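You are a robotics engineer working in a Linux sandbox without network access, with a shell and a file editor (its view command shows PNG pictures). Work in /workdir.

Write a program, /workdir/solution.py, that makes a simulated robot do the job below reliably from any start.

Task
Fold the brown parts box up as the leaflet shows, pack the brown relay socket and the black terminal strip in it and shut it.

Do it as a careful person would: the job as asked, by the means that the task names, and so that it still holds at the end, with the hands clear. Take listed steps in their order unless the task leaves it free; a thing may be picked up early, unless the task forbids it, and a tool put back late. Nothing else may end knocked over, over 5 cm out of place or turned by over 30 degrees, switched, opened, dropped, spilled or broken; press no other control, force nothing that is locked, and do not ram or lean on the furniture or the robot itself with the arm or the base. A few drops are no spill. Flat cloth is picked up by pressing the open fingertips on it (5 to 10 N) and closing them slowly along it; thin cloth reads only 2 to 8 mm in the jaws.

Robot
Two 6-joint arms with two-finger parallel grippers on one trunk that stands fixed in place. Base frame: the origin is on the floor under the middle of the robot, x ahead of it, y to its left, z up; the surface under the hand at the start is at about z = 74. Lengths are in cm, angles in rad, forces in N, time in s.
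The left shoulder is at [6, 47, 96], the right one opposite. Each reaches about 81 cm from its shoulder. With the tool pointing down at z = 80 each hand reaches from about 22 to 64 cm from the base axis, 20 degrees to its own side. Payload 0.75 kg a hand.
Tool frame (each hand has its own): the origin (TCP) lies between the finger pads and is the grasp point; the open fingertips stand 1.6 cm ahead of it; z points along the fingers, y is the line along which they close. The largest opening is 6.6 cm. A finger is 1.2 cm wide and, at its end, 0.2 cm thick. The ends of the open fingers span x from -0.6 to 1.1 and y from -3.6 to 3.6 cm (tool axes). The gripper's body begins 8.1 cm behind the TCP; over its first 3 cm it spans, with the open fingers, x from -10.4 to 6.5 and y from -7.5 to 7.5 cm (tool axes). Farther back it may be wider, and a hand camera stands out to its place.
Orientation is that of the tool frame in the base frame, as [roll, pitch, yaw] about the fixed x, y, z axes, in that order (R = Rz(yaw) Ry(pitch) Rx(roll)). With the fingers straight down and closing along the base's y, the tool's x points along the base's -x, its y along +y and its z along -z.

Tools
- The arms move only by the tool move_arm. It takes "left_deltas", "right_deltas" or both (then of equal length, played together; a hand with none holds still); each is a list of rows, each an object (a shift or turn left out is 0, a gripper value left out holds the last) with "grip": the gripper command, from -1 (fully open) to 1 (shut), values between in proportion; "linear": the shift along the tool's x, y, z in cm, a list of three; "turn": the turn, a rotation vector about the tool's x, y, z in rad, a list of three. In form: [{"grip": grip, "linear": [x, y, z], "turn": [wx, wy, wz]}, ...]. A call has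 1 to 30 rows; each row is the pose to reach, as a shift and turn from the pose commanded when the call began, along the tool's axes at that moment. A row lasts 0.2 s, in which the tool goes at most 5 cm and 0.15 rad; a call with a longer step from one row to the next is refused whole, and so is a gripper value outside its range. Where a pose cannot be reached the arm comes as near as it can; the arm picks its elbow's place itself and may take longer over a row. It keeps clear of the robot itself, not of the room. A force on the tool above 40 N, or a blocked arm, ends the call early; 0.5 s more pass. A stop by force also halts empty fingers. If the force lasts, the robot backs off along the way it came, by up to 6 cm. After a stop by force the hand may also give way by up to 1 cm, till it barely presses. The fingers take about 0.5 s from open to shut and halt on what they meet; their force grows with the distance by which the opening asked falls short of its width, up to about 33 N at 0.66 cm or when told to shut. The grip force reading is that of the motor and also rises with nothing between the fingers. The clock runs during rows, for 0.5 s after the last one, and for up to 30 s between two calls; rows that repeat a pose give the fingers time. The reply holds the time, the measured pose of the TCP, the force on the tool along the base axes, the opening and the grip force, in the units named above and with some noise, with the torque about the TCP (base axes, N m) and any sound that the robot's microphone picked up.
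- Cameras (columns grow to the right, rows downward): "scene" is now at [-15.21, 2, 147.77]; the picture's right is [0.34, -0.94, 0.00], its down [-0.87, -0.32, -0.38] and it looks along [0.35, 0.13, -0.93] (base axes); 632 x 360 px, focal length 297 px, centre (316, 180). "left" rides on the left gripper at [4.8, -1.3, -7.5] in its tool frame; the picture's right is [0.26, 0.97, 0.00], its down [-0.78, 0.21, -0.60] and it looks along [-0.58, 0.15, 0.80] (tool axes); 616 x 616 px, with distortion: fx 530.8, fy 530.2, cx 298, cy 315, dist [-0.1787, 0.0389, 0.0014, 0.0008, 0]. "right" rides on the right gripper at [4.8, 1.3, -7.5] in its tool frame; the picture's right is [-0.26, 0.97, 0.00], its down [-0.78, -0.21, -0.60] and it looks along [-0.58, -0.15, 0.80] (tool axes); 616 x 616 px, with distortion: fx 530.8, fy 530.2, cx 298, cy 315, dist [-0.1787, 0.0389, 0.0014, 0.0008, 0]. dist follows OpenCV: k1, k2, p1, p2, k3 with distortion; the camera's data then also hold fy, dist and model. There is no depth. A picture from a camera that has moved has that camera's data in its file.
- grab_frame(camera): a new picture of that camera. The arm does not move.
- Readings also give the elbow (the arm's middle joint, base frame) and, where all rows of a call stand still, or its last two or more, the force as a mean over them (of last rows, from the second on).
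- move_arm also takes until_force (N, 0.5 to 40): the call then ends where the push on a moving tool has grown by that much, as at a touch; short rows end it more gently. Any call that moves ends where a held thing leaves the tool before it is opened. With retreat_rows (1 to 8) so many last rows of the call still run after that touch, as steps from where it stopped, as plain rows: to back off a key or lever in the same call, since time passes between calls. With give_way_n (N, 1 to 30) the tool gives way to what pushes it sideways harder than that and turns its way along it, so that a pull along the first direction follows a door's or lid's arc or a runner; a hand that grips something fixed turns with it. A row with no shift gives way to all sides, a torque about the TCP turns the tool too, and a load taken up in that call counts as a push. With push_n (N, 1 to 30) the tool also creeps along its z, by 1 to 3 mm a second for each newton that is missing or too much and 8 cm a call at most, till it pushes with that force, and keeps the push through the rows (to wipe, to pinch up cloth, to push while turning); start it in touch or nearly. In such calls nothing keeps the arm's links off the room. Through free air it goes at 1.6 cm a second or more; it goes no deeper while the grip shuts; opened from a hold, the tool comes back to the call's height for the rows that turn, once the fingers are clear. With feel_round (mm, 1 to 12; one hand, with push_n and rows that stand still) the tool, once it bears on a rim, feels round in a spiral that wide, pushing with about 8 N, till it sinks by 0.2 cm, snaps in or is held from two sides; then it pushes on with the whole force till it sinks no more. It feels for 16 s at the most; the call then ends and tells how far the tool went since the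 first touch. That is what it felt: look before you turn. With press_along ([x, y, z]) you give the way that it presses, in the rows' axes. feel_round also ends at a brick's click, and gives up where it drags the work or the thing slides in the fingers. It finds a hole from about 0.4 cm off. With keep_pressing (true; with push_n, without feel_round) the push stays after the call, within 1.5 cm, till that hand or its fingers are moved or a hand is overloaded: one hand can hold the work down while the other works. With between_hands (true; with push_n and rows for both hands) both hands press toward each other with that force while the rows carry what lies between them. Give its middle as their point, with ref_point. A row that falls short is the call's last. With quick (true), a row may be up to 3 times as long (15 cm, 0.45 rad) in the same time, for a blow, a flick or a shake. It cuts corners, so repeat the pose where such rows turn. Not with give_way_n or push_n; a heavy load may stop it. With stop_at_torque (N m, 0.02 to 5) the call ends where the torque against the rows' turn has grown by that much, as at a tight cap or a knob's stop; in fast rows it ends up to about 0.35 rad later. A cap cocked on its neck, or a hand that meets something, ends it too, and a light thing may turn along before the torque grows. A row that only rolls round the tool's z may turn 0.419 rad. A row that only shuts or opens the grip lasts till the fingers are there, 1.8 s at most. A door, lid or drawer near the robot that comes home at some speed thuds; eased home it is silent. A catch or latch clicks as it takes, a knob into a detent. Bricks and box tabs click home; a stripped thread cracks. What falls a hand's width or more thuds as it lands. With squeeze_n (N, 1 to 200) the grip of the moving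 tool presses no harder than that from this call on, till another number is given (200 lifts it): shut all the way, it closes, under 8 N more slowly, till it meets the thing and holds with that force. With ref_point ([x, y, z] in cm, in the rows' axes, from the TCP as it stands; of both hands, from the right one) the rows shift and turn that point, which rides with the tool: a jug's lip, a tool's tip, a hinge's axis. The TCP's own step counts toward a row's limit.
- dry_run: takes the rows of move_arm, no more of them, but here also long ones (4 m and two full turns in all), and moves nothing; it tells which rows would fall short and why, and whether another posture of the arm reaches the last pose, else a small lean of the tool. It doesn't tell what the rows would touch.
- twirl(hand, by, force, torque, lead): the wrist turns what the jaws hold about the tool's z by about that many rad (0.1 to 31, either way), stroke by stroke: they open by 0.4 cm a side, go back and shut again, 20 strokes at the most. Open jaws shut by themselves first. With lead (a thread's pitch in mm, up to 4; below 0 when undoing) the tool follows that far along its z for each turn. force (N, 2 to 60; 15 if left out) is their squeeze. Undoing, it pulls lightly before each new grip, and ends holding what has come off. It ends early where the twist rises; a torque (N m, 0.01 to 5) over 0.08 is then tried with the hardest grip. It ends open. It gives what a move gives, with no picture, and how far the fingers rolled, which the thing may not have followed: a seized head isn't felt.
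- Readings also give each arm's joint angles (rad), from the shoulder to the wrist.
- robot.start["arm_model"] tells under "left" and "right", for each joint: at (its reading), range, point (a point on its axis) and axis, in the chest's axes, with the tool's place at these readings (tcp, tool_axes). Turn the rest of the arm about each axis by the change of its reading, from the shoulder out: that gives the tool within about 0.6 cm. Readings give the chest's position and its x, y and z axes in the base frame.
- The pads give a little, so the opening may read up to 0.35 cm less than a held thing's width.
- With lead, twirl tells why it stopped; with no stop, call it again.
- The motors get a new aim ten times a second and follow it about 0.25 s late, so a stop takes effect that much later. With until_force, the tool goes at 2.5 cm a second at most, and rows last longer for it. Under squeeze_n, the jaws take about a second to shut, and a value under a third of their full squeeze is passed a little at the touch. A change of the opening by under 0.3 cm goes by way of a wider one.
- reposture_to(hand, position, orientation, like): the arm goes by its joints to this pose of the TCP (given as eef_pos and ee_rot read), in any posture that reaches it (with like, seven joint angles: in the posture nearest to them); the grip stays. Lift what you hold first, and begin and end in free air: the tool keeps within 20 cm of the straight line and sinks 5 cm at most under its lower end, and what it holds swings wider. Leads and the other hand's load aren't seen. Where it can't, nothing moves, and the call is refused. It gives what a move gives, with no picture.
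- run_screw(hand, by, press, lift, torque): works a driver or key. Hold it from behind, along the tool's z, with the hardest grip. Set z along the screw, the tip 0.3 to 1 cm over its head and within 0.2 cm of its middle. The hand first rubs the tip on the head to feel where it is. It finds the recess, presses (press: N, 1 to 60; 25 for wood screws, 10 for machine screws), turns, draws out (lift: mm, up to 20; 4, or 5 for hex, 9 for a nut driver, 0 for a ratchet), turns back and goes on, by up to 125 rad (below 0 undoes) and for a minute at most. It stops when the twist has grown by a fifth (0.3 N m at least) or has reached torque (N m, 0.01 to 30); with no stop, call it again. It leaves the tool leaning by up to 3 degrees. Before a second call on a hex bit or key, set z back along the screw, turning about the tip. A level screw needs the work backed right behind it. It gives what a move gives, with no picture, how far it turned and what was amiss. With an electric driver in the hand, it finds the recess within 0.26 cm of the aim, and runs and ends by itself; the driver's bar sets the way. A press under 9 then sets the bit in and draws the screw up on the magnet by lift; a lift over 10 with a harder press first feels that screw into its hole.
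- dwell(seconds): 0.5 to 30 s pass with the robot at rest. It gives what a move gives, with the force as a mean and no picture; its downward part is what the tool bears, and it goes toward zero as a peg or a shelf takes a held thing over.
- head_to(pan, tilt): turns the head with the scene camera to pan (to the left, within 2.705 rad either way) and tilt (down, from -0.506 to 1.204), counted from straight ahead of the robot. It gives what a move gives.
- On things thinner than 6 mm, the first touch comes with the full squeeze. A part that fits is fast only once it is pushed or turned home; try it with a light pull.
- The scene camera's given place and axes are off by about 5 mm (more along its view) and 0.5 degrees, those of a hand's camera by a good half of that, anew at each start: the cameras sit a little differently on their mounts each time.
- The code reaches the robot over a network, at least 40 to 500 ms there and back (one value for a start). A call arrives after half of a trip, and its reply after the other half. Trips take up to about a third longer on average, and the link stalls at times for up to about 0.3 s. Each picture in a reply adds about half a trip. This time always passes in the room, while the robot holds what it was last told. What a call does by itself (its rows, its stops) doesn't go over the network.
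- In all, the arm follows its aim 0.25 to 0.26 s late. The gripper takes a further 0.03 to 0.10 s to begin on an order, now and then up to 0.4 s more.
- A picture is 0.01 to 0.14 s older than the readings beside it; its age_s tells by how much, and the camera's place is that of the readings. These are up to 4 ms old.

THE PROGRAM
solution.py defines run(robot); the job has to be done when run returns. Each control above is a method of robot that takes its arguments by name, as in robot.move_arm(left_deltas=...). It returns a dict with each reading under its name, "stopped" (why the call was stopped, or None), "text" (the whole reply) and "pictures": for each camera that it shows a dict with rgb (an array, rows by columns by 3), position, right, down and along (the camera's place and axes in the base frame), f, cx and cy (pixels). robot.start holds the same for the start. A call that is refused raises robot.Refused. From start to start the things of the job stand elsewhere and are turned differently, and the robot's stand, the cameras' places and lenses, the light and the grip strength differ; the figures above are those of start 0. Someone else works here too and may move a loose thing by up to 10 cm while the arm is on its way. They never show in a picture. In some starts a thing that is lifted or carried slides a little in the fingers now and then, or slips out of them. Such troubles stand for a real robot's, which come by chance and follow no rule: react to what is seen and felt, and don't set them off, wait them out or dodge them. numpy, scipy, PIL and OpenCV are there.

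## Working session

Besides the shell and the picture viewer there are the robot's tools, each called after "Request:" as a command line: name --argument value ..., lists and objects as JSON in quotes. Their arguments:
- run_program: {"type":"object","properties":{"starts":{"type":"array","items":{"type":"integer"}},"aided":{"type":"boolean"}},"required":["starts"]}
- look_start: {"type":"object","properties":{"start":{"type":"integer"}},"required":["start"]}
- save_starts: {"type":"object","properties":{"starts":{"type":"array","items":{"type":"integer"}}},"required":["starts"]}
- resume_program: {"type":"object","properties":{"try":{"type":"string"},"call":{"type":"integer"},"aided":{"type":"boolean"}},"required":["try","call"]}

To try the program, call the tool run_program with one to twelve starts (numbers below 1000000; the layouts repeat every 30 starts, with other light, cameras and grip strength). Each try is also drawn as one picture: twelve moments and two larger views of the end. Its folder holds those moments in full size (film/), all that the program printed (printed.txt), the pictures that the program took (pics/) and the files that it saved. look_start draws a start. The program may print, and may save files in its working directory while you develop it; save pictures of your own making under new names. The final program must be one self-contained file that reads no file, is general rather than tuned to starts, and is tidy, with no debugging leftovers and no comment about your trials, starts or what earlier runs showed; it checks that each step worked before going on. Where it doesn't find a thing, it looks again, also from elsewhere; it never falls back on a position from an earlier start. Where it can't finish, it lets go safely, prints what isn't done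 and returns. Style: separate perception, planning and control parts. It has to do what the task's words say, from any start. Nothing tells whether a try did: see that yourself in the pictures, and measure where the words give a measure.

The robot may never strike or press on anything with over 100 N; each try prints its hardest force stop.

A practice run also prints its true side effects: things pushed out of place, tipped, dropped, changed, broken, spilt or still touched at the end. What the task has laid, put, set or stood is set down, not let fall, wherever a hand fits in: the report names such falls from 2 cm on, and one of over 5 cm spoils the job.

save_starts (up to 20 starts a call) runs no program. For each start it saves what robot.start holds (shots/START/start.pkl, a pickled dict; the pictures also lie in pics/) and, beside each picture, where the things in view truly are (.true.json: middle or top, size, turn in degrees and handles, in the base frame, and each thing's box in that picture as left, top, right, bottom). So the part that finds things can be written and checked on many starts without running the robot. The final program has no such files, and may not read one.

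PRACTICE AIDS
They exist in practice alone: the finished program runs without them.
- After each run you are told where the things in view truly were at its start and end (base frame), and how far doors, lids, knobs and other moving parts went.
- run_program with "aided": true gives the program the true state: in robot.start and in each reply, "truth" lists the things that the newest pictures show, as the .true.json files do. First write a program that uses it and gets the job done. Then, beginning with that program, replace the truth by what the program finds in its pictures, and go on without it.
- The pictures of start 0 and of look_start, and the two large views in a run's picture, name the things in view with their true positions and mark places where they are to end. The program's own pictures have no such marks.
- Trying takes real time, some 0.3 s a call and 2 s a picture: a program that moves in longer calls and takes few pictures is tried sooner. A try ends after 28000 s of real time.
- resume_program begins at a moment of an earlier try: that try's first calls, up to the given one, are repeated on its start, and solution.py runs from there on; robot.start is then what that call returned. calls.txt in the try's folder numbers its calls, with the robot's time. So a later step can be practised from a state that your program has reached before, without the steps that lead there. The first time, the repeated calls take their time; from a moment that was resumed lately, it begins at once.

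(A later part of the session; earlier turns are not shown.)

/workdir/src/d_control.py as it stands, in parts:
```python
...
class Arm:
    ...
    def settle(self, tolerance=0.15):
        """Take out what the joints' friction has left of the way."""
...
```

```bash
cd /workdir && for s in 10 12 14; do f=runs/055_start$s; echo == $f; sed -n '/== 14/,$p' $f/log.txt | grep probe | cut -c1-100 | sed -n '2,10p'; grep " shut l" $f/moves.txt | head -3 | cut -c1-140; done; sed -n 1,415p src/b_perception.py
```

```text
== runs/055_start10
   probe#324 r e[ 0.1 -0.1 -0.1] F[-2.5, -4.5, 2.9] (35.9,-9.6,90,t0) ba82 li34 fl53 wN90 wF89 sN90 
   probe#326 r e[-0.   0.  -0.1] F[-1.1, -2.3, -0.1] (35.9,-9.6,90,t0) ba90 li58 fl53 wN90 wF89 sN90
   probe#329 l e[-0.2  0.1 -0.3] F[-3.0, 4.1, 0.8] (35.9,-9.5,90,t0) ba90 li57 fl53 wN90 wF89 sN90 s
   probe#331 r e[0.1 0.2 0.3] F[-0.3, -4.6, 3.7] (36.1,-9.0,90,t0) ba90 li51 fl100 wN90 wF89 sN90 sF
   probe#333 r e[0.2 0.2 0.5] F[-2.5, -5.0, 8.9] (36.1,-8.7,90,t0) ba90 li66 fl114 wN90 wF89 sN90 sF
   probe#335 r e[0.2 0.2 0.4] F[0.1, -3.1, 15.6] (36.1,-8.7,90,t0) ba90 li67 fl113 wN90 wF89 sN90 sF
   probe#337 r e[ 0.1 -0.1 -0. ] F[0.9, 1.2, 8.8] (36.1,-8.8,90,t0) ba86 li78 fl113 wN90 wF89 sN90 s
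   probe#339 r e[-0.1 -0.3 -0.8] F[-0.2, -1.5, 4.9] (35.9,-9.1,90,t0) ba87 li87 fl91 wN89 wF89 sN90 
   probe#341 r e[-0.1 -0.3 -0.4] F[-4.6, -6.3, 13.8] (35.9,-9.1,90,t0) ba90 li92 fl91 wN89 wF88 sN90
328 shut l tip[35.6  0.5 81.3] e[-0.18  0.13 -0.31] r[0.3 0.5 0.3] F[-3.0, 4.1, 0.8] g0.01 f25.1
330 shut l tip[36.  -2.9 79.8] e[ 0.27  0.39 -0.44] r[0.3 0.4 0.5] F[-2.5, 8.5, -0.7] g0.01 f25.3
332 shut l tip[35.6 -2.9 79.4] e[-0.13  0.26 -0.75] r[0.5 0.8 0.4] F[2.1, -0.2, -2.7] g0.01 f24.7
== runs/055_start12
   probe#353 r e[ 0.   0.1 -0.1] F[-1.2, -3.5, -2.7] (35.7,-9.7,90,t0) ba89 li35 fl53 wN89 wF89 sN90
   probe#355 r e[ 0.  -0.2 -0.1] F[-0.8, -3.3, -1.6] (35.7,-9.7,90,t0) ba90 li58 fl53 wN89 wF89 sN90
   probe#357 r e[ 0.1 -0.1  0. ] F[-0.2, -2.1, -1.3] (35.7,-9.7,90,t0) ba90 li58 fl53 wN89 wF89 sN90
   probe#360 l e[-0.1  0.2 -0.4] F[-2.8, 4.6, 1.1] (35.7,-9.6,90,t0) ba90 li57 fl53 wN89 wF89 sN90 s
   probe#362 r e[0.2 0.2 0.5] F[-3.3, -5.5, 7.1] (35.7,-9.2,90,t0) ba90 li52 fl100 wN89 wF89 sN90 sF
   probe#364 r e[0.2 0.2 0.6] F[-2.1, -4.9, 8.3] (35.7,-9.0,91,t0) ba90 li67 fl110 wN89 wF89 sN90 sF
   probe#366 r e[ 0.1  0.  -0.1] F[1.7, -2.0, 7.3] (35.6,-9.0,91,t0) ba86 li80 fl110 wN89 wF89 sN90 
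   probe#368 r e[-0.1 -0.2 -0.5] F[-1.2, -1.9, 3.9] (35.4,-9.3,91,t0) ba87 li85 fl92 wN89 wF89 sN90 
   probe#370 r e[-0.1 -0.1 -0.3] F[-4.6, -4.1, 9.9] (35.4,-9.3,91,t0) ba90 li92 fl92 wN88 wF88 sN90 
359 shut l tip[35.7  1.  81.6] e[-0.11  0.15 -0.36] r[ 0.6  0.3 -0.2] F[-2.8, 4.6, 1.1] g0.01 f17.4
361 shut l tip[36.2 -2.7 79.6] e[ 0.24  0.36 -0.59] r[0.6 0.1 0.4] F[-3.3, 9.6, -0.1] g0.01 f17.4
363 shut l tip[35.9 -2.5 79.2] e[-0.06  0.42 -0.96] r[0.8 0.6 0.5] F[3.9, 0.1, -3.5] g0.01 f17.3
== runs/055_start14
   probe#361 r e[ 0.2 -0.2 -0.1] F[-1.2, -3.6, 3.3] (35.9,-9.6,90,t0) ba84 li34 fl53 wN88 wF89 sN90 
   probe#363 r e[ 0.  -0.2 -0.1] F[0.4, -2.7, -1.0] (35.9,-9.6,90,t0) ba90 li59 fl53 wN88 wF89 sN90 
   probe#365 r e[ 0.1 -0.1 -0.1] F[-0.8, -1.9, -1.3] (35.9,-9.6,90,t0) ba90 li59 fl53 wN88 wF89 sN90
   probe#367 r e[-0. -0.  0.] F[0.8, -1.1, 2.8] (35.9,-9.6,90,t0) ba90 li59 fl53 wN88 wF89 sN90 sF90
   probe#370 l e[-0.  0.  0.] F[-2.0, 4.7, 0.8] (35.8,-9.6,90,t0) ba90 li59 fl53 wN88 wF89 sN90 sF90
   probe#372 r e[0.  0.3 0.2] F[-1.6, -6.0, 7.3] (36.0,-9.2,90,t0) ba90 li55 fl102 wN88 wF89 sN90 sF
   probe#374 r e[0.2 0.  0.5] F[-3.9, -9.4, 11.7] (36.1,-8.8,90,t0) ba90 li68 fl102 wN88 wF89 sN90 s
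   probe#376 r e[0.2 0.1 0.4] F[-4.7, -11.3, 17.5] (36.1,-8.8,90,t0) ba90 li69 fl102 wN88 wF89 sN90 
   probe#378 r e[0.2 0.1 0.3] F[-0.7, -5.7, 17.5] (36.1,-8.8,90,t0) ba90 li70 fl102 wN88 wF89 sN90 s
369 shut l tip[35.8  0.3 81.6] e[-0.02  0.03  0.  ] r[-0.4  0.2 -0. ] F[-2.0, 4.7, 0.8] g0.0 f16.5
371 shut l tip[36.3 -3.  79.9] e[ 0.47  0.31 -0.27] r[0.2 0.1 0.7] F[-2.3, 7.1, -1.2] g0.0 f15.2
373 shut l tip[35.9 -3.  79.6] e[ 0.08  0.18 -0.58] r[0.4 0.5 0.5] F[1.3, 2.4, -3.5] g0.0 f15.9


# ======================================================================
# Perception
# ======================================================================

UNSEEN = (-1, -1, -1)      # the colour of what a picture does not show


def warmth(rgb):
    return (rgb[..., 0] - rgb[..., 2]) / (rgb[..., 0] + rgb[..., 2] + 20)


def redness(rgb):
    return (rgb[..., 0] - rgb[..., 1]) / (rgb[..., 0] + rgb[..., 1] + 20)


def yellowness(rgb):
    return (rgb[..., 1] - rgb[..., 2]) / (rgb[..., 1] + rgb[..., 2] + 20)


def is_card(rgb):
    return warmth(rgb) > 0.09


def is_table(rgb):
    return redness(rgb) < -0.075


def white_balance(rgb):
    """Gains that give the green table its true colour."""
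    rgb = rgb.astype(np.float32)
    table = rgb[(redness(rgb) < -0.08) & (rgb[..., 1] > rgb[..., 2]) & (rgb[..., 1] > 60) & (rgb[..., 1] < 245)]
    if len(table) < 2000:
        return None
    return np.float32([0.728, 1.0, 0.862]) / np.median(table / table[:, 1:2], axis=0)


class View:
    """A picture and the place of its camera. kin and joints are those of the arm that carries it."""

    def __init__(self, camera, picture, gains, kin=None, joints=None):
        self.camera, self.kin, self.joints = camera, kin, joints
        self.rgb = cv2.GaussianBlur(picture['rgb'].astype(np.float32) * gains, (0, 0), 1.0 if kin else 0.5)
        self.focal = np.array([picture['f'], picture.get('fy', picture['f'])])
        self.centre = np.array([picture['cx'], picture['cy']])
        self.dist = picture.get('dist', np.zeros(5))
        axes = np.column_stack([picture['right'], picture['down'], picture['along']])
        self.reported = self.pos, self.rot = np.array(picture['position'], float), nearest_rot(axes)

    def hide_fingers(self, gap):
        """Blank out the hand's own fingers, which mirror the colours around them."""
        tcp, rot = self.kin.chain(self.joints)[:2]
        for side in (1, -1):
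            corners = [(x, side * y, 1.8 - back) for back in (0, 3, 5) for x in (-0.4 - 0.41 * back, 1.0 + 0.26 * back)
                       for y in (gap / 2 - 0.2, gap / 2 + 0.5 + 0.45 * back)]
            cv2.fillConvexPoly(self.rgb, cv2.convexHull(np.int32(self.project(corners @ rot.T + tcp))), UNSEEN)

    def correct(self, errors):
        """Place the camera, given how it sits on its mount (6 numbers) and its arm's joint offsets (6)."""
        pos, rot = self.reported
        if self.kin:
            read, true = self.kin.chain(self.joints), self.kin.chain(self.joints + errors[6:])
            spin = true[1] @ read[1].T
            pos, rot = true[0] + spin @ (pos - read[0]), spin @ rot
        self.pos, self.rot = pos + rot @ errors[:3], rot @ exp_rot(errors[3:6])
        return self

    def project(self, points):
        local = (points - self.pos) @ self.rot
        x, y = np.moveaxis(np.clip(local[..., :2] / np.maximum(local[..., 2:], 0.1), -5, 5), -1, 0)
        k1, k2, p1, p2, _ = self.dist
        r2 = np.minimum(x * x + y * y, 1.5)
        radial = 1 + k1 * r2 + k2 * r2 * r2
        bent = [x * radial + 2 * p1 * x * y + p2 * (r2 + 2 * x * x), y * radial + p1 * (r2 + 2 * y * y) + 2 * p2 * x * y]
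        return np.stack(bent, -1) * self.focal + self.centre

    def colours(self, pixels):
        """The picture's colours at these pixels."""
        flat = pixels.reshape(len(pixels), -1, 2).astype(np.float32)
        return cv2.remap(self.rgb, flat, None, cv2.INTER_LINEAR, borderValue=UNSEEN).reshape(pixels.shape[:-1] + (3,))


class Outline:
    """The panels' edges in short straight pieces, in flat coordinates."""

    def __init__(self):
        self.names, self.bounds, pieces = list(PANELS), [], []
        for index, name in enumerate(self.names):
            corners = np.array([(u, w, 0.0) for u, w in PANELS[name][3]])
            normals = []
            for a, b in zip(corners, np.roll(corners, -1, axis=0)):
                out = unit(np.cross(b - a, UP))
                normals.append(out * np.sign(out @ (a - corners.mean(axis=0))))
                count = math.ceil(np.linalg.norm(b - a) / 1.8)
                pieces += [(index, a + (k + 0.5) / count * (b - a), (b - a) / count / 2, normals[-1]) for k in range(count)]
            self.bounds.append((np.array(normals), np.sum(np.array(normals) * corners, axis=1)))
        self.panel, self.middle, self.half, self.out = (np.array(column) for column in zip(*pieces))

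    def borne_by(self, crease):
        """The pieces that move with a crease."""
        names = {crease}
        for name, (parent, *_) in PANELS.items():
            if parent in names:
                names.add(name)
        return np.flatnonzero(np.isin(self.panel, [self.names.index(name) for name in names]))

    def frames(self, box):
        frames = box.frames()
        return [np.array([frames[name][k] for name in self.names]) for k in (0, 1)]

    def first_hit(self, frames, eye, points, own):
        """How far each point stands before the first other panel in its line of sight (negative: behind)."""
        rays, nearest, clearance = points - eye, np.full(len(points), np.inf), np.full(len(points), np.inf)
        for index, (rot, shift, (normals, limits)) in enumerate(zip(*frames, self.bounds)):
            start, local = (eye - shift) @ rot, rays @ rot
            depth = -start[2] / np.where(np.abs(local[:, 2]) < 1e-6, 1e-6, local[:, 2])
            hit = np.all((start + depth[:, None] * local) @ normals.T < limits, axis=1)
            hit &= (depth > 0) & (depth < nearest) & (own != index)
            nearest[hit], clearance[hit] = depth[hit], ((depth - 1) * np.abs(local[:, 2]))[hit]
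        return clearance


OUTLINE = Outline()


class Edges:
    """The pieces of outline that a view should show, and what it does show within reach (cm) of each."""

    STEPS = np.arange(-21, 22)

    def __init__(self, view, box, reach, pieces=None):
        self.view = view
        frames = OUTLINE.frames(box)
        pieces = np.arange(len(OUTLINE.panel)) if pieces is None else pieces
        panel = OUTLINE.panel[pieces]
        rot = frames[0][panel]
        point, half, out = (np.einsum('nij,nj->ni', rot, v[pieces]) for v in (OUTLINE.middle, OUTLINE.half, OUTLINE.out))
        point = point + frames[1][panel]
        across = np.cross(half, point - view.pos)
        length = np.linalg.norm(across, axis=1) / np.linalg.norm(point - view.pos, axis=1)
        across *= (np.sign(np.sum(across * out, axis=1)) / np.linalg.norm(across, axis=1))[:, None]
        beside = OUTLINE.first_hit(frames, view.pos, point + 0.7 * across, panel)
        rim = np.isinf(beside)
        face = CARD / 2 * np.sign(np.sum(across * rot[:, :, 2], axis=1)) * rim
        point = point + face[:, None] * rot[:, :, 2]
        depth = (point - view.pos) @ view.rot[:, 2]
        pixel = view.project(point)
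        shown = ((OUTLINE.first_hit(frames, view.pos, point, panel) > -0.25) & (beside > 0.9) & (length > 0.2) & (depth > 4)
                 & np.all((pixel > 0) & (pixel < view.rgb.shape[1::-1]), axis=1))
        self.panel, self.rim, self.length = panel[shown], rim[shown], length[shown]
        self.flat = (OUTLINE.middle[pieces] + face[:, None] * UP)[shown]
        self.grain = depth[shown] / view.focal[0]
        self.found, self.support = np.zeros(shown.sum(), bool), np.zeros(shown.sum())
        self.planes = np.zeros((shown.sum(), 3))
        if shown.any():
            self.search(point[shown], half[shown], across[shown], reach)

    def search(self, point, half, across, reach):
        view, step = self.view, np.maximum(self.grain / 2, reach / 16)
        line = view.project(point[:, None] + np.linspace(-0.8, 0.8, 6)[:, None] * half[:, None])
        way = view.project(point + step[:, None] * across) - view.project(point)
        rgb = view.colours(line[:, :, None] + self.STEPS[:, None] * way[:, None, None])
        card, table, rgb = is_card(rgb).mean(axis=1) > 0.6, is_table(rgb).mean(axis=1) > 0.8, rgb.mean(axis=1)
        inside, before, after, outside = np.s_[:, :-10], np.s_[:, 3:-7], np.s_[:, 7:-3], np.s_[:, 10:]
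        brown, light = rgb[..., 0] - rgb[..., 2], rgb.sum(axis=2)
        behind = table[outside] | (~card[outside] & (rgb[outside][..., 2] > np.maximum(rgb[inside][..., 0], 150)))
        rim = (brown[before] - brown[after]) / (light[inside] + 30) / 0.06 * behind
        seam = np.abs(light[before] - light[after]) / (light[before] + light[after] + 30) / 0.06 * card[outside]
        offset = self.STEPS[5:-5] * step[:, None]
        strength = np.maximum(np.where(self.rim[:, None], rim, seam) * card[inside], 0)
        best = np.argmax(strength * np.exp(-(offset / reach) ** 2), axis=1)[:, None]
        near = np.clip(best + np.arange(-2, 3), 0, offset.shape[1] - 1)
        weight = np.take_along_axis(strength, near, 1) ** 3 + 1e-9
        offset = np.sum(np.take_along_axis(offset, near, 1) * weight, axis=1) / weight.sum(axis=1)
        strength = np.minimum(np.take_along_axis(strength, best, 1)[:, 0], 1)
        self.found = (strength > 0.45) & (np.abs(offset) < reach) & (self.rim | (reach < 1))
        planes = np.cross(half, point + offset[:, None] * across - view.pos)
        self.planes = planes / np.linalg.norm(planes, axis=1)[:, None] @ view.rot
        against = np.where(self.rim, np.maximum(table[:, 15], 0.5 * card[:, 27]), np.maximum(table[:, 15], 0.3 * card[:, 21]))
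        agree = strength * np.exp(-(offset / reach) ** 2) * np.where(self.rim, 1.0, 0.7) * self.found
        self.support = self.length * np.where(self.found, agree, -against)

    def misses(self, frames):
        """How far (cm) each found piece lies from the edge in the picture."""
        panel = self.panel[self.found]
        point = np.einsum('nij,nj->ni', frames[0][panel], self.flat[self.found]) + frames[1][panel]
        return np.sum((point - self.view.pos) @ self.view.rot * self.planes[self.found], axis=1)

    def noise(self):
        return (np.where(self.rim, 0.07, 0.25) + 0.4 * self.grain)[self.found]


def adjust(model, spread, views, reaches):
    """The parameters (and their uncertainty) that lay the outline on the views' edges.

    model(x) returns the box and may move the views' cameras; spread is how far x may lie from zero.
    """
    x = np.zeros(len(spread))
    for reach in reaches:
        box = model(x)
        edges = [Edges(view, box, reach) for view in views]
        noise = np.concatenate([e.noise() for e in edges])

        def misses(x):
            frames = OUTLINE.frames(model(x))
            return np.concatenate([e.misses(frames) for e in edges])

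        miss = misses(x)
        slope = np.column_stack([(misses(x + nudge) - miss) / 0.01 for nudge in np.diag(0.01 * spread)])
        move = np.zeros(len(x))
        for share in (0.7, 0.5, 0.35, 0.25, 0.25):
            weight = 1 / (noise * (1 + ((miss + slope @ move) / (share * reach + noise)) ** 2)) ** 2
            normal = slope.T * weight @ slope + np.eye(len(x))
            move = -np.linalg.solve(normal, slope.T @ (weight * miss) + x / spread)
        x = x + move * spread
    return x, spread * np.sqrt(np.diag(np.linalg.inv(normal)))


def agreement(box, views):
    """The share of the outline in sight that the views bear out, and its length (cm)."""
    support = np.concatenate([Edges(view, box, 0.6).support for view in views])
    length = 2 * np.abs(support).sum()
    return 2 * support.clip(0).sum() / (length + 1e-6), length


def sweep(box, views, ranges):
    """The box with some creases set to the angles, within their ranges, that the views bear out best."""
    pieces = np.unique(np.concatenate([OUTLINE.borne_by(name) for name in ranges]))
    grid = np.meshgrid(*[np.arange(low, high + 0.1, step) for low, high, step in ranges.values()])
    trials = [box.folded(dict(zip(ranges, angles))) for angles in np.reshape(grid, (len(ranges), -1)).T]
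    return max(trials, key=lambda trial: sum(Edges(view, trial, 0.5, pieces).support.sum() for view in views))


def fit(box, views, play):
    """The box moved and bent a little to match the views; play: crease -> how far it may be off."""
    def model(x):
        folds = {name: box.folds[name] + change for name, change in zip(play, x[3:])}
        return box.placed(box.x + x[0], box.y + x[1], box.heading + x[2]).folded(folds)

    return model(adjust(model, np.array([1.0, 1.0, 4.0, *play.values()]), views, (1.6, 0.8, 0.5, 0.4))[0])


class Map:
    """A square of a level, as a view shows it."""

    def __init__(self, view, centre, half, scale, z):
        self.view, self.centre, self.scale, self.z = view, np.array(centre[:2], float), scale, z
        self.steps = np.arange(-int(half * scale), int(half * scale) + 1) / scale
        self.x, self.y = np.meshgrid(centre[0] + self.steps, centre[1] + self.steps, indexing='ij')
        self.rgb = view.colours(view.project(np.stack([self.x, self.y, np.full_like(self.x, z)], -1)))

    def cover(self, bodies):
        """The cells that these convex bodies (each a set of corners) hide from the camera."""
        mask = np.zeros(self.x.shape, np.uint8)
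        for corners in bodies:
            rays = corners - self.view.pos
            shadow = (self.view.pos + rays * (self.z - self.view.pos[2]) / rays[:, 2:])[:, :2]
            cells = (shadow - self.centre - self.steps[0])[:, ::-1] * self.scale
            cv2.fillConvexPoly(mask, cv2.convexHull(np.int32(cells * 16)), 1, shift=4)
        return mask

    def spread(self, mask, by):
        """A mask grown (or shrunk) by so many cm."""
        disc = cv2.getStructuringElement(cv2.MORPH_ELLIPSE, (2 * round(abs(by) * self.scale) + 1,) * 2)
        return cv2.dilate(mask, disc) if by > 0 else cv2.erode(mask, disc)

    def close(self, mask, by):
        return self.spread(self.spread(mask, by), -by)

    def match(self, evidence, bodies, reach, fringe):
        """The best score of bodies shifted by up to reach (cm), with evidence under them and none around; the shift."""
        shape = cv2.GaussianBlur(np.float32(self.cover(bodies)), (0, 0), 0.7)
        cut = int(reach * self.scale)
        pattern = (shape - 0.5 * (self.spread(shape, fringe) - shape))[cut:-cut, cut:-cut]
        scores = cv2.matchTemplate(evidence, pattern, cv2.TM_CCORR) / self.scale ** 2
        return scores.max(), (np.array(np.unravel_index(np.argmax(scores), scores.shape)) - cut) / self.scale


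def locate(box, view, reach, headings):
    """The box at the place within reach (cm), and the heading, where it covers most brown and least green."""
    table = Map(view, box.origin, reach + 45, 1.5, TABLE)
    brown = np.float32(is_card(table.rgb)) - 1.5 * np.float32(is_table(table.rgb))
    matches = [(*table.match(brown, box.placed(box.x, box.y, h).corners(), reach, 2), h) for h in headings]
    _, shift, heading = max(matches, key=lambda match: match[0])
    return box.placed(box.x + shift[0], box.y + shift[1], heading)


def track(box, views, doubts):
    """The box as the views show it, or None. The first view is the head's.

    Each doubt gives ranges (low, high, step) for creases that may have changed; the others keep their angles.
    """
    doubtful = [name for ranges in doubts for name in ranges]
    play = {name: 3.0 for name, angle in box.folds.items() if abs(angle) > 3} | dict.fromkeys(doubtful, 5.0)

    def refine(box):
        box = fit(box, views, {})
        for ranges in doubts:
            box = sweep(box, views, ranges)
        return fit(box, views, play)

    found = refine(box)
    if agreement(found, views[:1])[0] < 0.88:
        other = refine(locate(box, views[0], 14, box.heading + np.arange(-44, 45, 4)))
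        found = max(found, other, key=lambda b: sum(Edges(view, b, 0.6).support.sum() for view in views))
    share, length = agreement(found, views)
    if share < 0.7 or length < 25:
        return None
    return box.placed(found.x, found.y, found.heading).folded({name: found.folds[name] for name in doubtful})


class Surroundings:
    """The order board and the table's near edge, from a view of the head with the arms out of the way."""

    def __init__(self, view, box):
        table = Map(view, (45, -5), 50, 2, TABLE + 0.5)
        pale = np.uint8((warmth(table.rgb) > 0.06) & (table.rgb[..., 1] > 60))
        pale[table.spread(table.cover(box.corners()), 1) > 0] = 0
        pale = cv2.morphologyEx(pale, cv2.MORPH_OPEN, np.ones((3, 3), np.uint8)) > 0
        self.board = np.column_stack([table.x[pale], table.y[pale]])
        green = is_table(table.rgb) & (table.rgb[..., 1] > 0.55 * np.median(table.rgb[is_table(table.rgb), 1]))
        starts = table.x[np.argmax(green, axis=0), 0]
        free = ~table.cover(box.corners())[np.argmax(green, axis=0) - 2, np.arange(len(starts))].astype(bool)
        lanes = free & green.any(axis=0) & (np.abs(table.y[0] + 22) < 32)
        self.edge = float(np.median(starts[lanes]))

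    def room(self, low, high):
        """The y up to which the table is free between two values of x."""
        x, y = self.board.T
        return float(y[(x > low) & (x < high) & (y > -10)].min(initial=np.inf))


def split(ground, blob, solid):
    """A blob too large for one part, cut in two along the line that crosses the fewest solid cells."""
    if blob.sum() < 34 * ground.scale ** 2:
        return [blob]
    cuts = []
    for angle in range(0, 180, 10):
        along = ground.x * cos(angle) + ground.y * sin(angle)
        cuts += [(np.sum(np.abs(along[blob & solid] - at) < 0.3), along > at)
                 for at in np.percentile(along[blob], np.arange(28, 73, 2))]
    crossed, beyond = min(cuts, key=lambda cut: cut[0])
    return [blob & beyond, blob & ~beyond] if crossed < 0.6 * 3.6 * ground.scale ** 2 else [blob]


def find_parts(view, centre, half, scale):
    """The colourless things of a part's size that stand free on the table, the board or the card."""
    height = 1.4
    ground = Map(view, centre, half, scale, TABLE + 1 + height / 2)
    colour = cv2.GaussianBlur(np.ptp(ground.rgb, axis=2), (0, 0), 0.1 * scale)
    seen = ground.spread(np.uint8(ground.rgb[..., 0] >= 0), -0.2) > 0
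    plain = (colour < 0.6 * ground.close(colour, 3.5)) & (yellowness(ground.rgb) < 0.11) & ~is_table(ground.rgb) & seen
    count, labels = cv2.connectedComponents(ground.spread(ground.spread(ground.close(np.uint8(plain), 0.4), -0.6), 0.6))
    blobs = [labels == label for label in range(1, count) if 4.5 < np.sum(labels == label) / scale ** 2 < 70]
    taken = ground.spread(np.uint8(sum(blobs, np.zeros(labels.shape))), 0.4) > 0
    light = np.log(ground.rgb[..., 1] + 30)
    slope = cv2.Sobel(light, cv2.CV_32F, 0, 1) + 1j * cv2.Sobel(light, cv2.CV_32F, 1, 0)
    parts = []
    for blob in [piece for blob in blobs for piece in split(ground, blob, plain)]:
        near = ground.spread(np.uint8(blob), 0.4) > 0
        ring = ground.rgb[(ground.spread(np.uint8(blob), 1.4) > 0) & ~taken]
        if np.mean((is_table(ring) | (warmth(ring) > 0.06)) & (ring[:, 1] > 40)) < 0.85:
            continue
        heading = np.degrees(np.angle(np.sum((slope ** 4 / (np.abs(slope) ** 2 + 1e-6))[near]))) / 4
        axes = turn(UP, heading)[:2, :2]
        low, high = np.percentile(np.column_stack([ground.x[blob], ground.y[blob]]) @ axes, (4, 96), axis=0)
        ray = np.r_[axes @ (low + high) / 2, ground.z] - view.pos
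        level = TABLE + (0 if np.mean(is_table(ring)) > 0.75 else 1)
        middle = view.pos + ray * (level + height / 2 - view.pos[2]) / ray[2]
        size = (high - low) / 0.92 - 0.6 * height * np.abs(ray[:2] @ axes / ray[2])
        parts.append(Part(middle, level, heading + 90 * (size[1] > size[0]), np.sort(size)[::-1]))
    return parts


def is_there(view, part):
    """Whether a close view still shows something colourless in the middle of the part's place."""
    spots = np.reshape(np.meshgrid(*[np.linspace(-0.25, 0.25, 7) * size for size in part.size], [1.0]), (3, -1)).T
    rgb = view.colours(view.project(spots @ turn(UP, part.heading).T + part.foot))
    rgb = rgb[rgb[:, 0] >= 0]
    return len(rgb) < 10 or np.mean((yellowness(rgb) < 0.11) & ~is_table(rgb)) > 0.65


class Eyes:
    """The three cameras, with what is known of their errors."""

    SPREAD = {'scene': np.r_[0.5, 0.5, 0.9, np.radians([0.5] * 3)],
              'left': np.r_[[0.25] * 3, np.radians([0.3] * 3 + [2.5] * 6)],
              'right': np.r_[[0.25] * 3, np.radians([0.3] * 3 + [2.5] * 6)]}

    def __init__(self):
        self.errors = {camera: np.zeros(len(spread)) for camera, spread in self.SPREAD.items()}
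        self.gains = {}

    def view(self, camera, picture, kin=None, joints=None, gap=None):
        if self.gains.get(camera) is None:
            self.gains[camera] = white_balance(picture['rgb'])
        gains = np.ones(3, np.float32) if self.gains[camera] is None else self.gains[camera]
        view = View(camera, picture, gains, kin, joints)
        if kin:
            view.hide_fingers(gap)
        return view.correct(self.errors[camera])

    def calibrate(self, box, views):
        """Find the cameras' and the joints' errors from views of the flat blank; returns its place."""
        spread = np.concatenate([[1.5, 1.5, 2.0], *self.SPREAD.values()])
        cuts = 3 + np.cumsum([0] + [len(s) for s in self.SPREAD.values()])

        def model(x):
            self.errors = {camera: x[a:b] for camera, a, b in zip(self.SPREAD, cuts, cuts[1:])}
            for view in views:
                view.correct(self.errors[view.camera])
            return box.placed(box.x + x[0], box.y + x[1], box.heading + x[2])

        return model(adjust(model, spread, views, (5.0, 3.5, 2.0, 1.0, 0.5, 0.3, 0.3))[0])
```

```bash
cd /workdir && cat dev/ed.py dev/inject.py; cat dev/dry.py | head -70
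```

```text
A,B,P,C,J=['/workdir/src/'+n for n in ('a_base.py','b_perception.py','c_planning.py','d_control.py','e_job.py')]
def sub(f,a,b):
    s=open(f).read(); assert s.count(a)==1,(f,a,s.count(a)); open(f,'w').write(s.replace(a,b))
def cut(f,a,z,b):
    "replace from the start of a up to (not including) z"
    s=open(f).read(); assert s.count(a)==1,(f,a,s.count(a)); i=s.index(a); j=s.index(z,i+len(a)); open(f,'w').write(s[:i]+b+s[j:])

SEEN = set()
def once(key):
    if key in SEEN: return False
    SEEN.add(key); return True
_cw = Job.close_wall
def close_wall(self, plan):
    if once('wall'):
        if self.body.robot.start['truth'] and int(round(self.body.robot.start['left_eef_pos'][0] * 100)) % 2:
            left = self.left
            left.go(plan.pinch(2.8, 0.9, 0, -3 * UP), step=0.4, rest=2)
            z = left.measured().tip()[2] - TABLE
            left.go(plan.pinch(2.3, z + 0.1), plan.pinch(1.7, z + 0.3, 2), step=1)
            raise Trouble('INJECTED late')
        raise Trouble('INJECTED early')
    _cw(self, plan)
Job.close_wall = close_wall
# offline stand-in: arm follows exactly; catches crashes, unreachable poses, near collisions
import sys,pickle,json,numpy as np,os,io,contextlib
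src=open('/workdir/solution.py').read(); G={'__name__':'sol'}; exec(src,G); G['RESUME']=None
from scipy.spatial.transform import Rotation as Rot
G['Arm'].STIFFNESS=G['Arm'].STIFFNESS*1e6; G['Arm'].FRICTION=G['Arm'].SAG=G['Arm'].LOAD_FRICTION=np.zeros(6)
n=sys.argv[1]; os.makedirs('/workdir/tmp/dry',exist_ok=True); os.chdir('/workdir/tmp/dry')
BOX={'rail':((-2,2),(-7.5,7.5),(-10.5,-7.8)),'motor':((-2.6,2.6),(-3.4,3.4),(-23,-10.5)),'cam':((4,6.5),(0.1,2.5),(-9.4,-7)),'stalk':((2,5),(0,1.8),(-10.2,-8.8)),'d405':((-11,-7),(-2.5,2.5),(-14,-9.4)),'brk':((-7,-2.5),(-1.5,1.5),(-14.5,-12))}
def grid(b): return np.stack(np.meshgrid(*[np.linspace(a,c,max(2,int((c-a)/1.5)+1)) for a,c in b]),-1).reshape(-1,3)
PTS={k:grid(b) for k,b in BOX.items()}; NAMES=np.concatenate([[k]*len(v) for k,v in PTS.items()]); ALL=np.vstack(list(PTS.values()))
def fing(g):
    return np.array([[x,s*y,1.6-d] for d in np.arange(0,9.5,1.0) for s in(1,-1) for x in(-.15-.41*min(d,7),.7+.26*min(d,7)) for y in(g/2+.07*d,g/2+.2+.43*min(d,6))])
def sdf(P,b):
    b=np.array(b); d=np.abs(P-b.mean(1))-(b[:,1]-b[:,0])/2; return np.linalg.norm(np.maximum(d,0),axis=1)+np.minimum(d.max(1),0)
def LINE():
    f=sys._getframe()
    while f:
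        if f.f_code.co_name in vars(G['Job']) and isinstance(f.f_locals.get('self'),G['Job']): return '['+src.split('\n')[f.f_lineno-1].strip()[:50]+']'
        f=f.f_back
FOOT=float(os.environ.get('FOOT',52))
class Fake:
    class Refused(Exception): pass
    def __init__(s):
        s.start=pickle.load(open(f'/workdir/shots/{n}/start.pkl','rb'))
        T={t['name']:t for c in('scene','right','left') for t in json.load(open(f'/workdir/shots/{n}/pics/000_{c}.true.json'))['things']}
        s.start['truth']=list(T.values()); s.cur=dict(s.start); s.K={h:G['Kinematics'](s.start['arm_model'][h]) for h in('left','right')}; s.calls=0
        s.st={h:(np.array(s.cur[h+'_eef_pos']),Rot.from_euler('xyz',s.cur[h+'_ee_rot']).as_matrix(),6.6,np.array(s.cur[h+'_joint angles'])[G['JOINTS']]) for h in s.K}
    def check(s,hs):
        out={}
        def note(k,d,names):
            i=d.argmin(); k=k+':'+names[i]
            if d[i]<out.get(k,9): out[k]=d[i]
        W={}
        for h,(p,R,g,q) in s.st.items():
            F=fing(g); J=s.K[h].chain(q)[3]; arm=np.linspace(J[3]+(J[3]-J[4])*1.5,J[4],12)
            W[h]=(np.vstack([np.vstack([ALL*[1,1 if h=='right' else -1,1],F])@R.T+p,arm]),np.r_[NAMES,['finger']*len(F),['arm']*12],np.r_[np.zeros(len(ALL)+len(F)),np.full(12,3.5)])
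        for h in hs:
            P,N,r=W[h]; o='left' if h=='right' else 'right'; p,R,g,q=s.st[o]; Q=(P-p)@R*[1,1 if o=='right' else -1,1]; nf=N!='finger'
            for k,b in BOX.items(): note(f'{h[0]}~{k}',sdf(Q,b)-r,N)
            note(f'{h[0]}~fing',np.linalg.norm(P[:,None]-W[o][0][W[o][1]=='finger'],axis=2).min(1)-r,N)
            note(f'{h[0]}~arm',np.linalg.norm(P[:,None]-W[o][0][W[o][1]=='arm'],axis=2).min(1)-r-3.5,N)
            note(h[0]+'~plat',sdf(P,((-50,17.5),(-70,70),(78,84)))-r,N); note(h[0]+'~table',(P[:,2]-74-r)[nf],N[nf])
            note(h[0]+'~leaf',np.where(P[:,2]<102,(FOOT+(P[:,2]-74)*19.3/26.5-P[:,0])*.81,9)-r,N)
            for k in('brown relay socket','black terminal strip'):
                if k in T and 'pack' not in G['where'](): note(h[0]+'~part',sdf(P-[*T[k]['centre'][:2],0],((-2.7,2.7),(-2.7,2.7),(74,76.8)))-r,N)
            job=G.get('JOB')
            if job and job.box:
                for k,(rot,sh) in job.box.frames().items():
                    if abs(rot[2,2])>0.999 and sh[2]<74.3: continue
                    O=np.array(G['PANELS'][k][3]); b=((O[:,0].min(),O[:,0].max()),(O[:,1].min(),O[:,1].max()),(-.15,.15))
                    note(f'{h[0]}~{G["short"](k)}',(sdf((P-sh)@rot,b)-r)[nf],N[nf])
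        return out
    def move_arm(s,**kw):
        s.cur=dict(s.cur,left_wrist_force=[0,0,20],right_wrist_force=[0,0,20],text='click'*('close_wall' in G['where']()),stopped=None); s.calls+=1; hs=[h for h in s.K if h+'_deltas' in kw]; S0=dict(s.st); worst={}
        for i in range(len(kw[hs[0]+'_deltas'])):
            for h in hs:
                r=kw[h+'_deltas'][i]; p0,R0=S0[h][:2]; pp,RR,_,q=s.st[h]
                p=p0+R0@r['linear'];R=R0@G['exp_rot'](r['turn']); q,ok=s.K[h].inverse(p,R,q)
                assert i<30 and np.linalg.norm(p-pp)<=5 and np.linalg.norm(G['log_rot'](RR.T@R))<=0.15,('step',np.linalg.norm(p-pp))
                s.st[h]=(p,R,(1-r['grip'])*3.3,q)
            for k,v in s.check(hs).items(): worst[k]=min(v,worst.get(k,9))
        for h in hs:
            p,R,g,q=s.st[h]; s.cur[h+'_eef_pos']=list(p);s.cur[h+'_ee_rot']=list(Rot.from_matrix(R).as_euler('xyz'));s.cur[h+'_joint angles']=list(np.insert(q,2,0)); s.cur[h+'_finger_gap']=max(round(g,2),{'prise':5.5,'pack':4.6}.get(G['where']().split('<')[0],0))
        bad=sorted([(v,k) for k,v in worst.items() if v<float(os.environ.get('TOL',1.5))])[:4]
        if bad:
            print('!!',s.calls,G['where'](),LINE(),' '.join(f'{k}={v:.1f}' for v,k in bad))
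        s.cur['t']=round(s.cur['t']+0.2*(i+1)+0.65,1); return s.cur
    def grab_frame(s,camera): return dict(s.start,t=s.cur['t'])
    def reposture_to(s,**k): return dict(s.cur,text='',stopped=None)
    def head_to(s,**k): return dict(s.cur,text='')
    def dwell(s,seconds): s.cur=dict(s.cur,t=s.cur['t']+seconds); return s.cur
```

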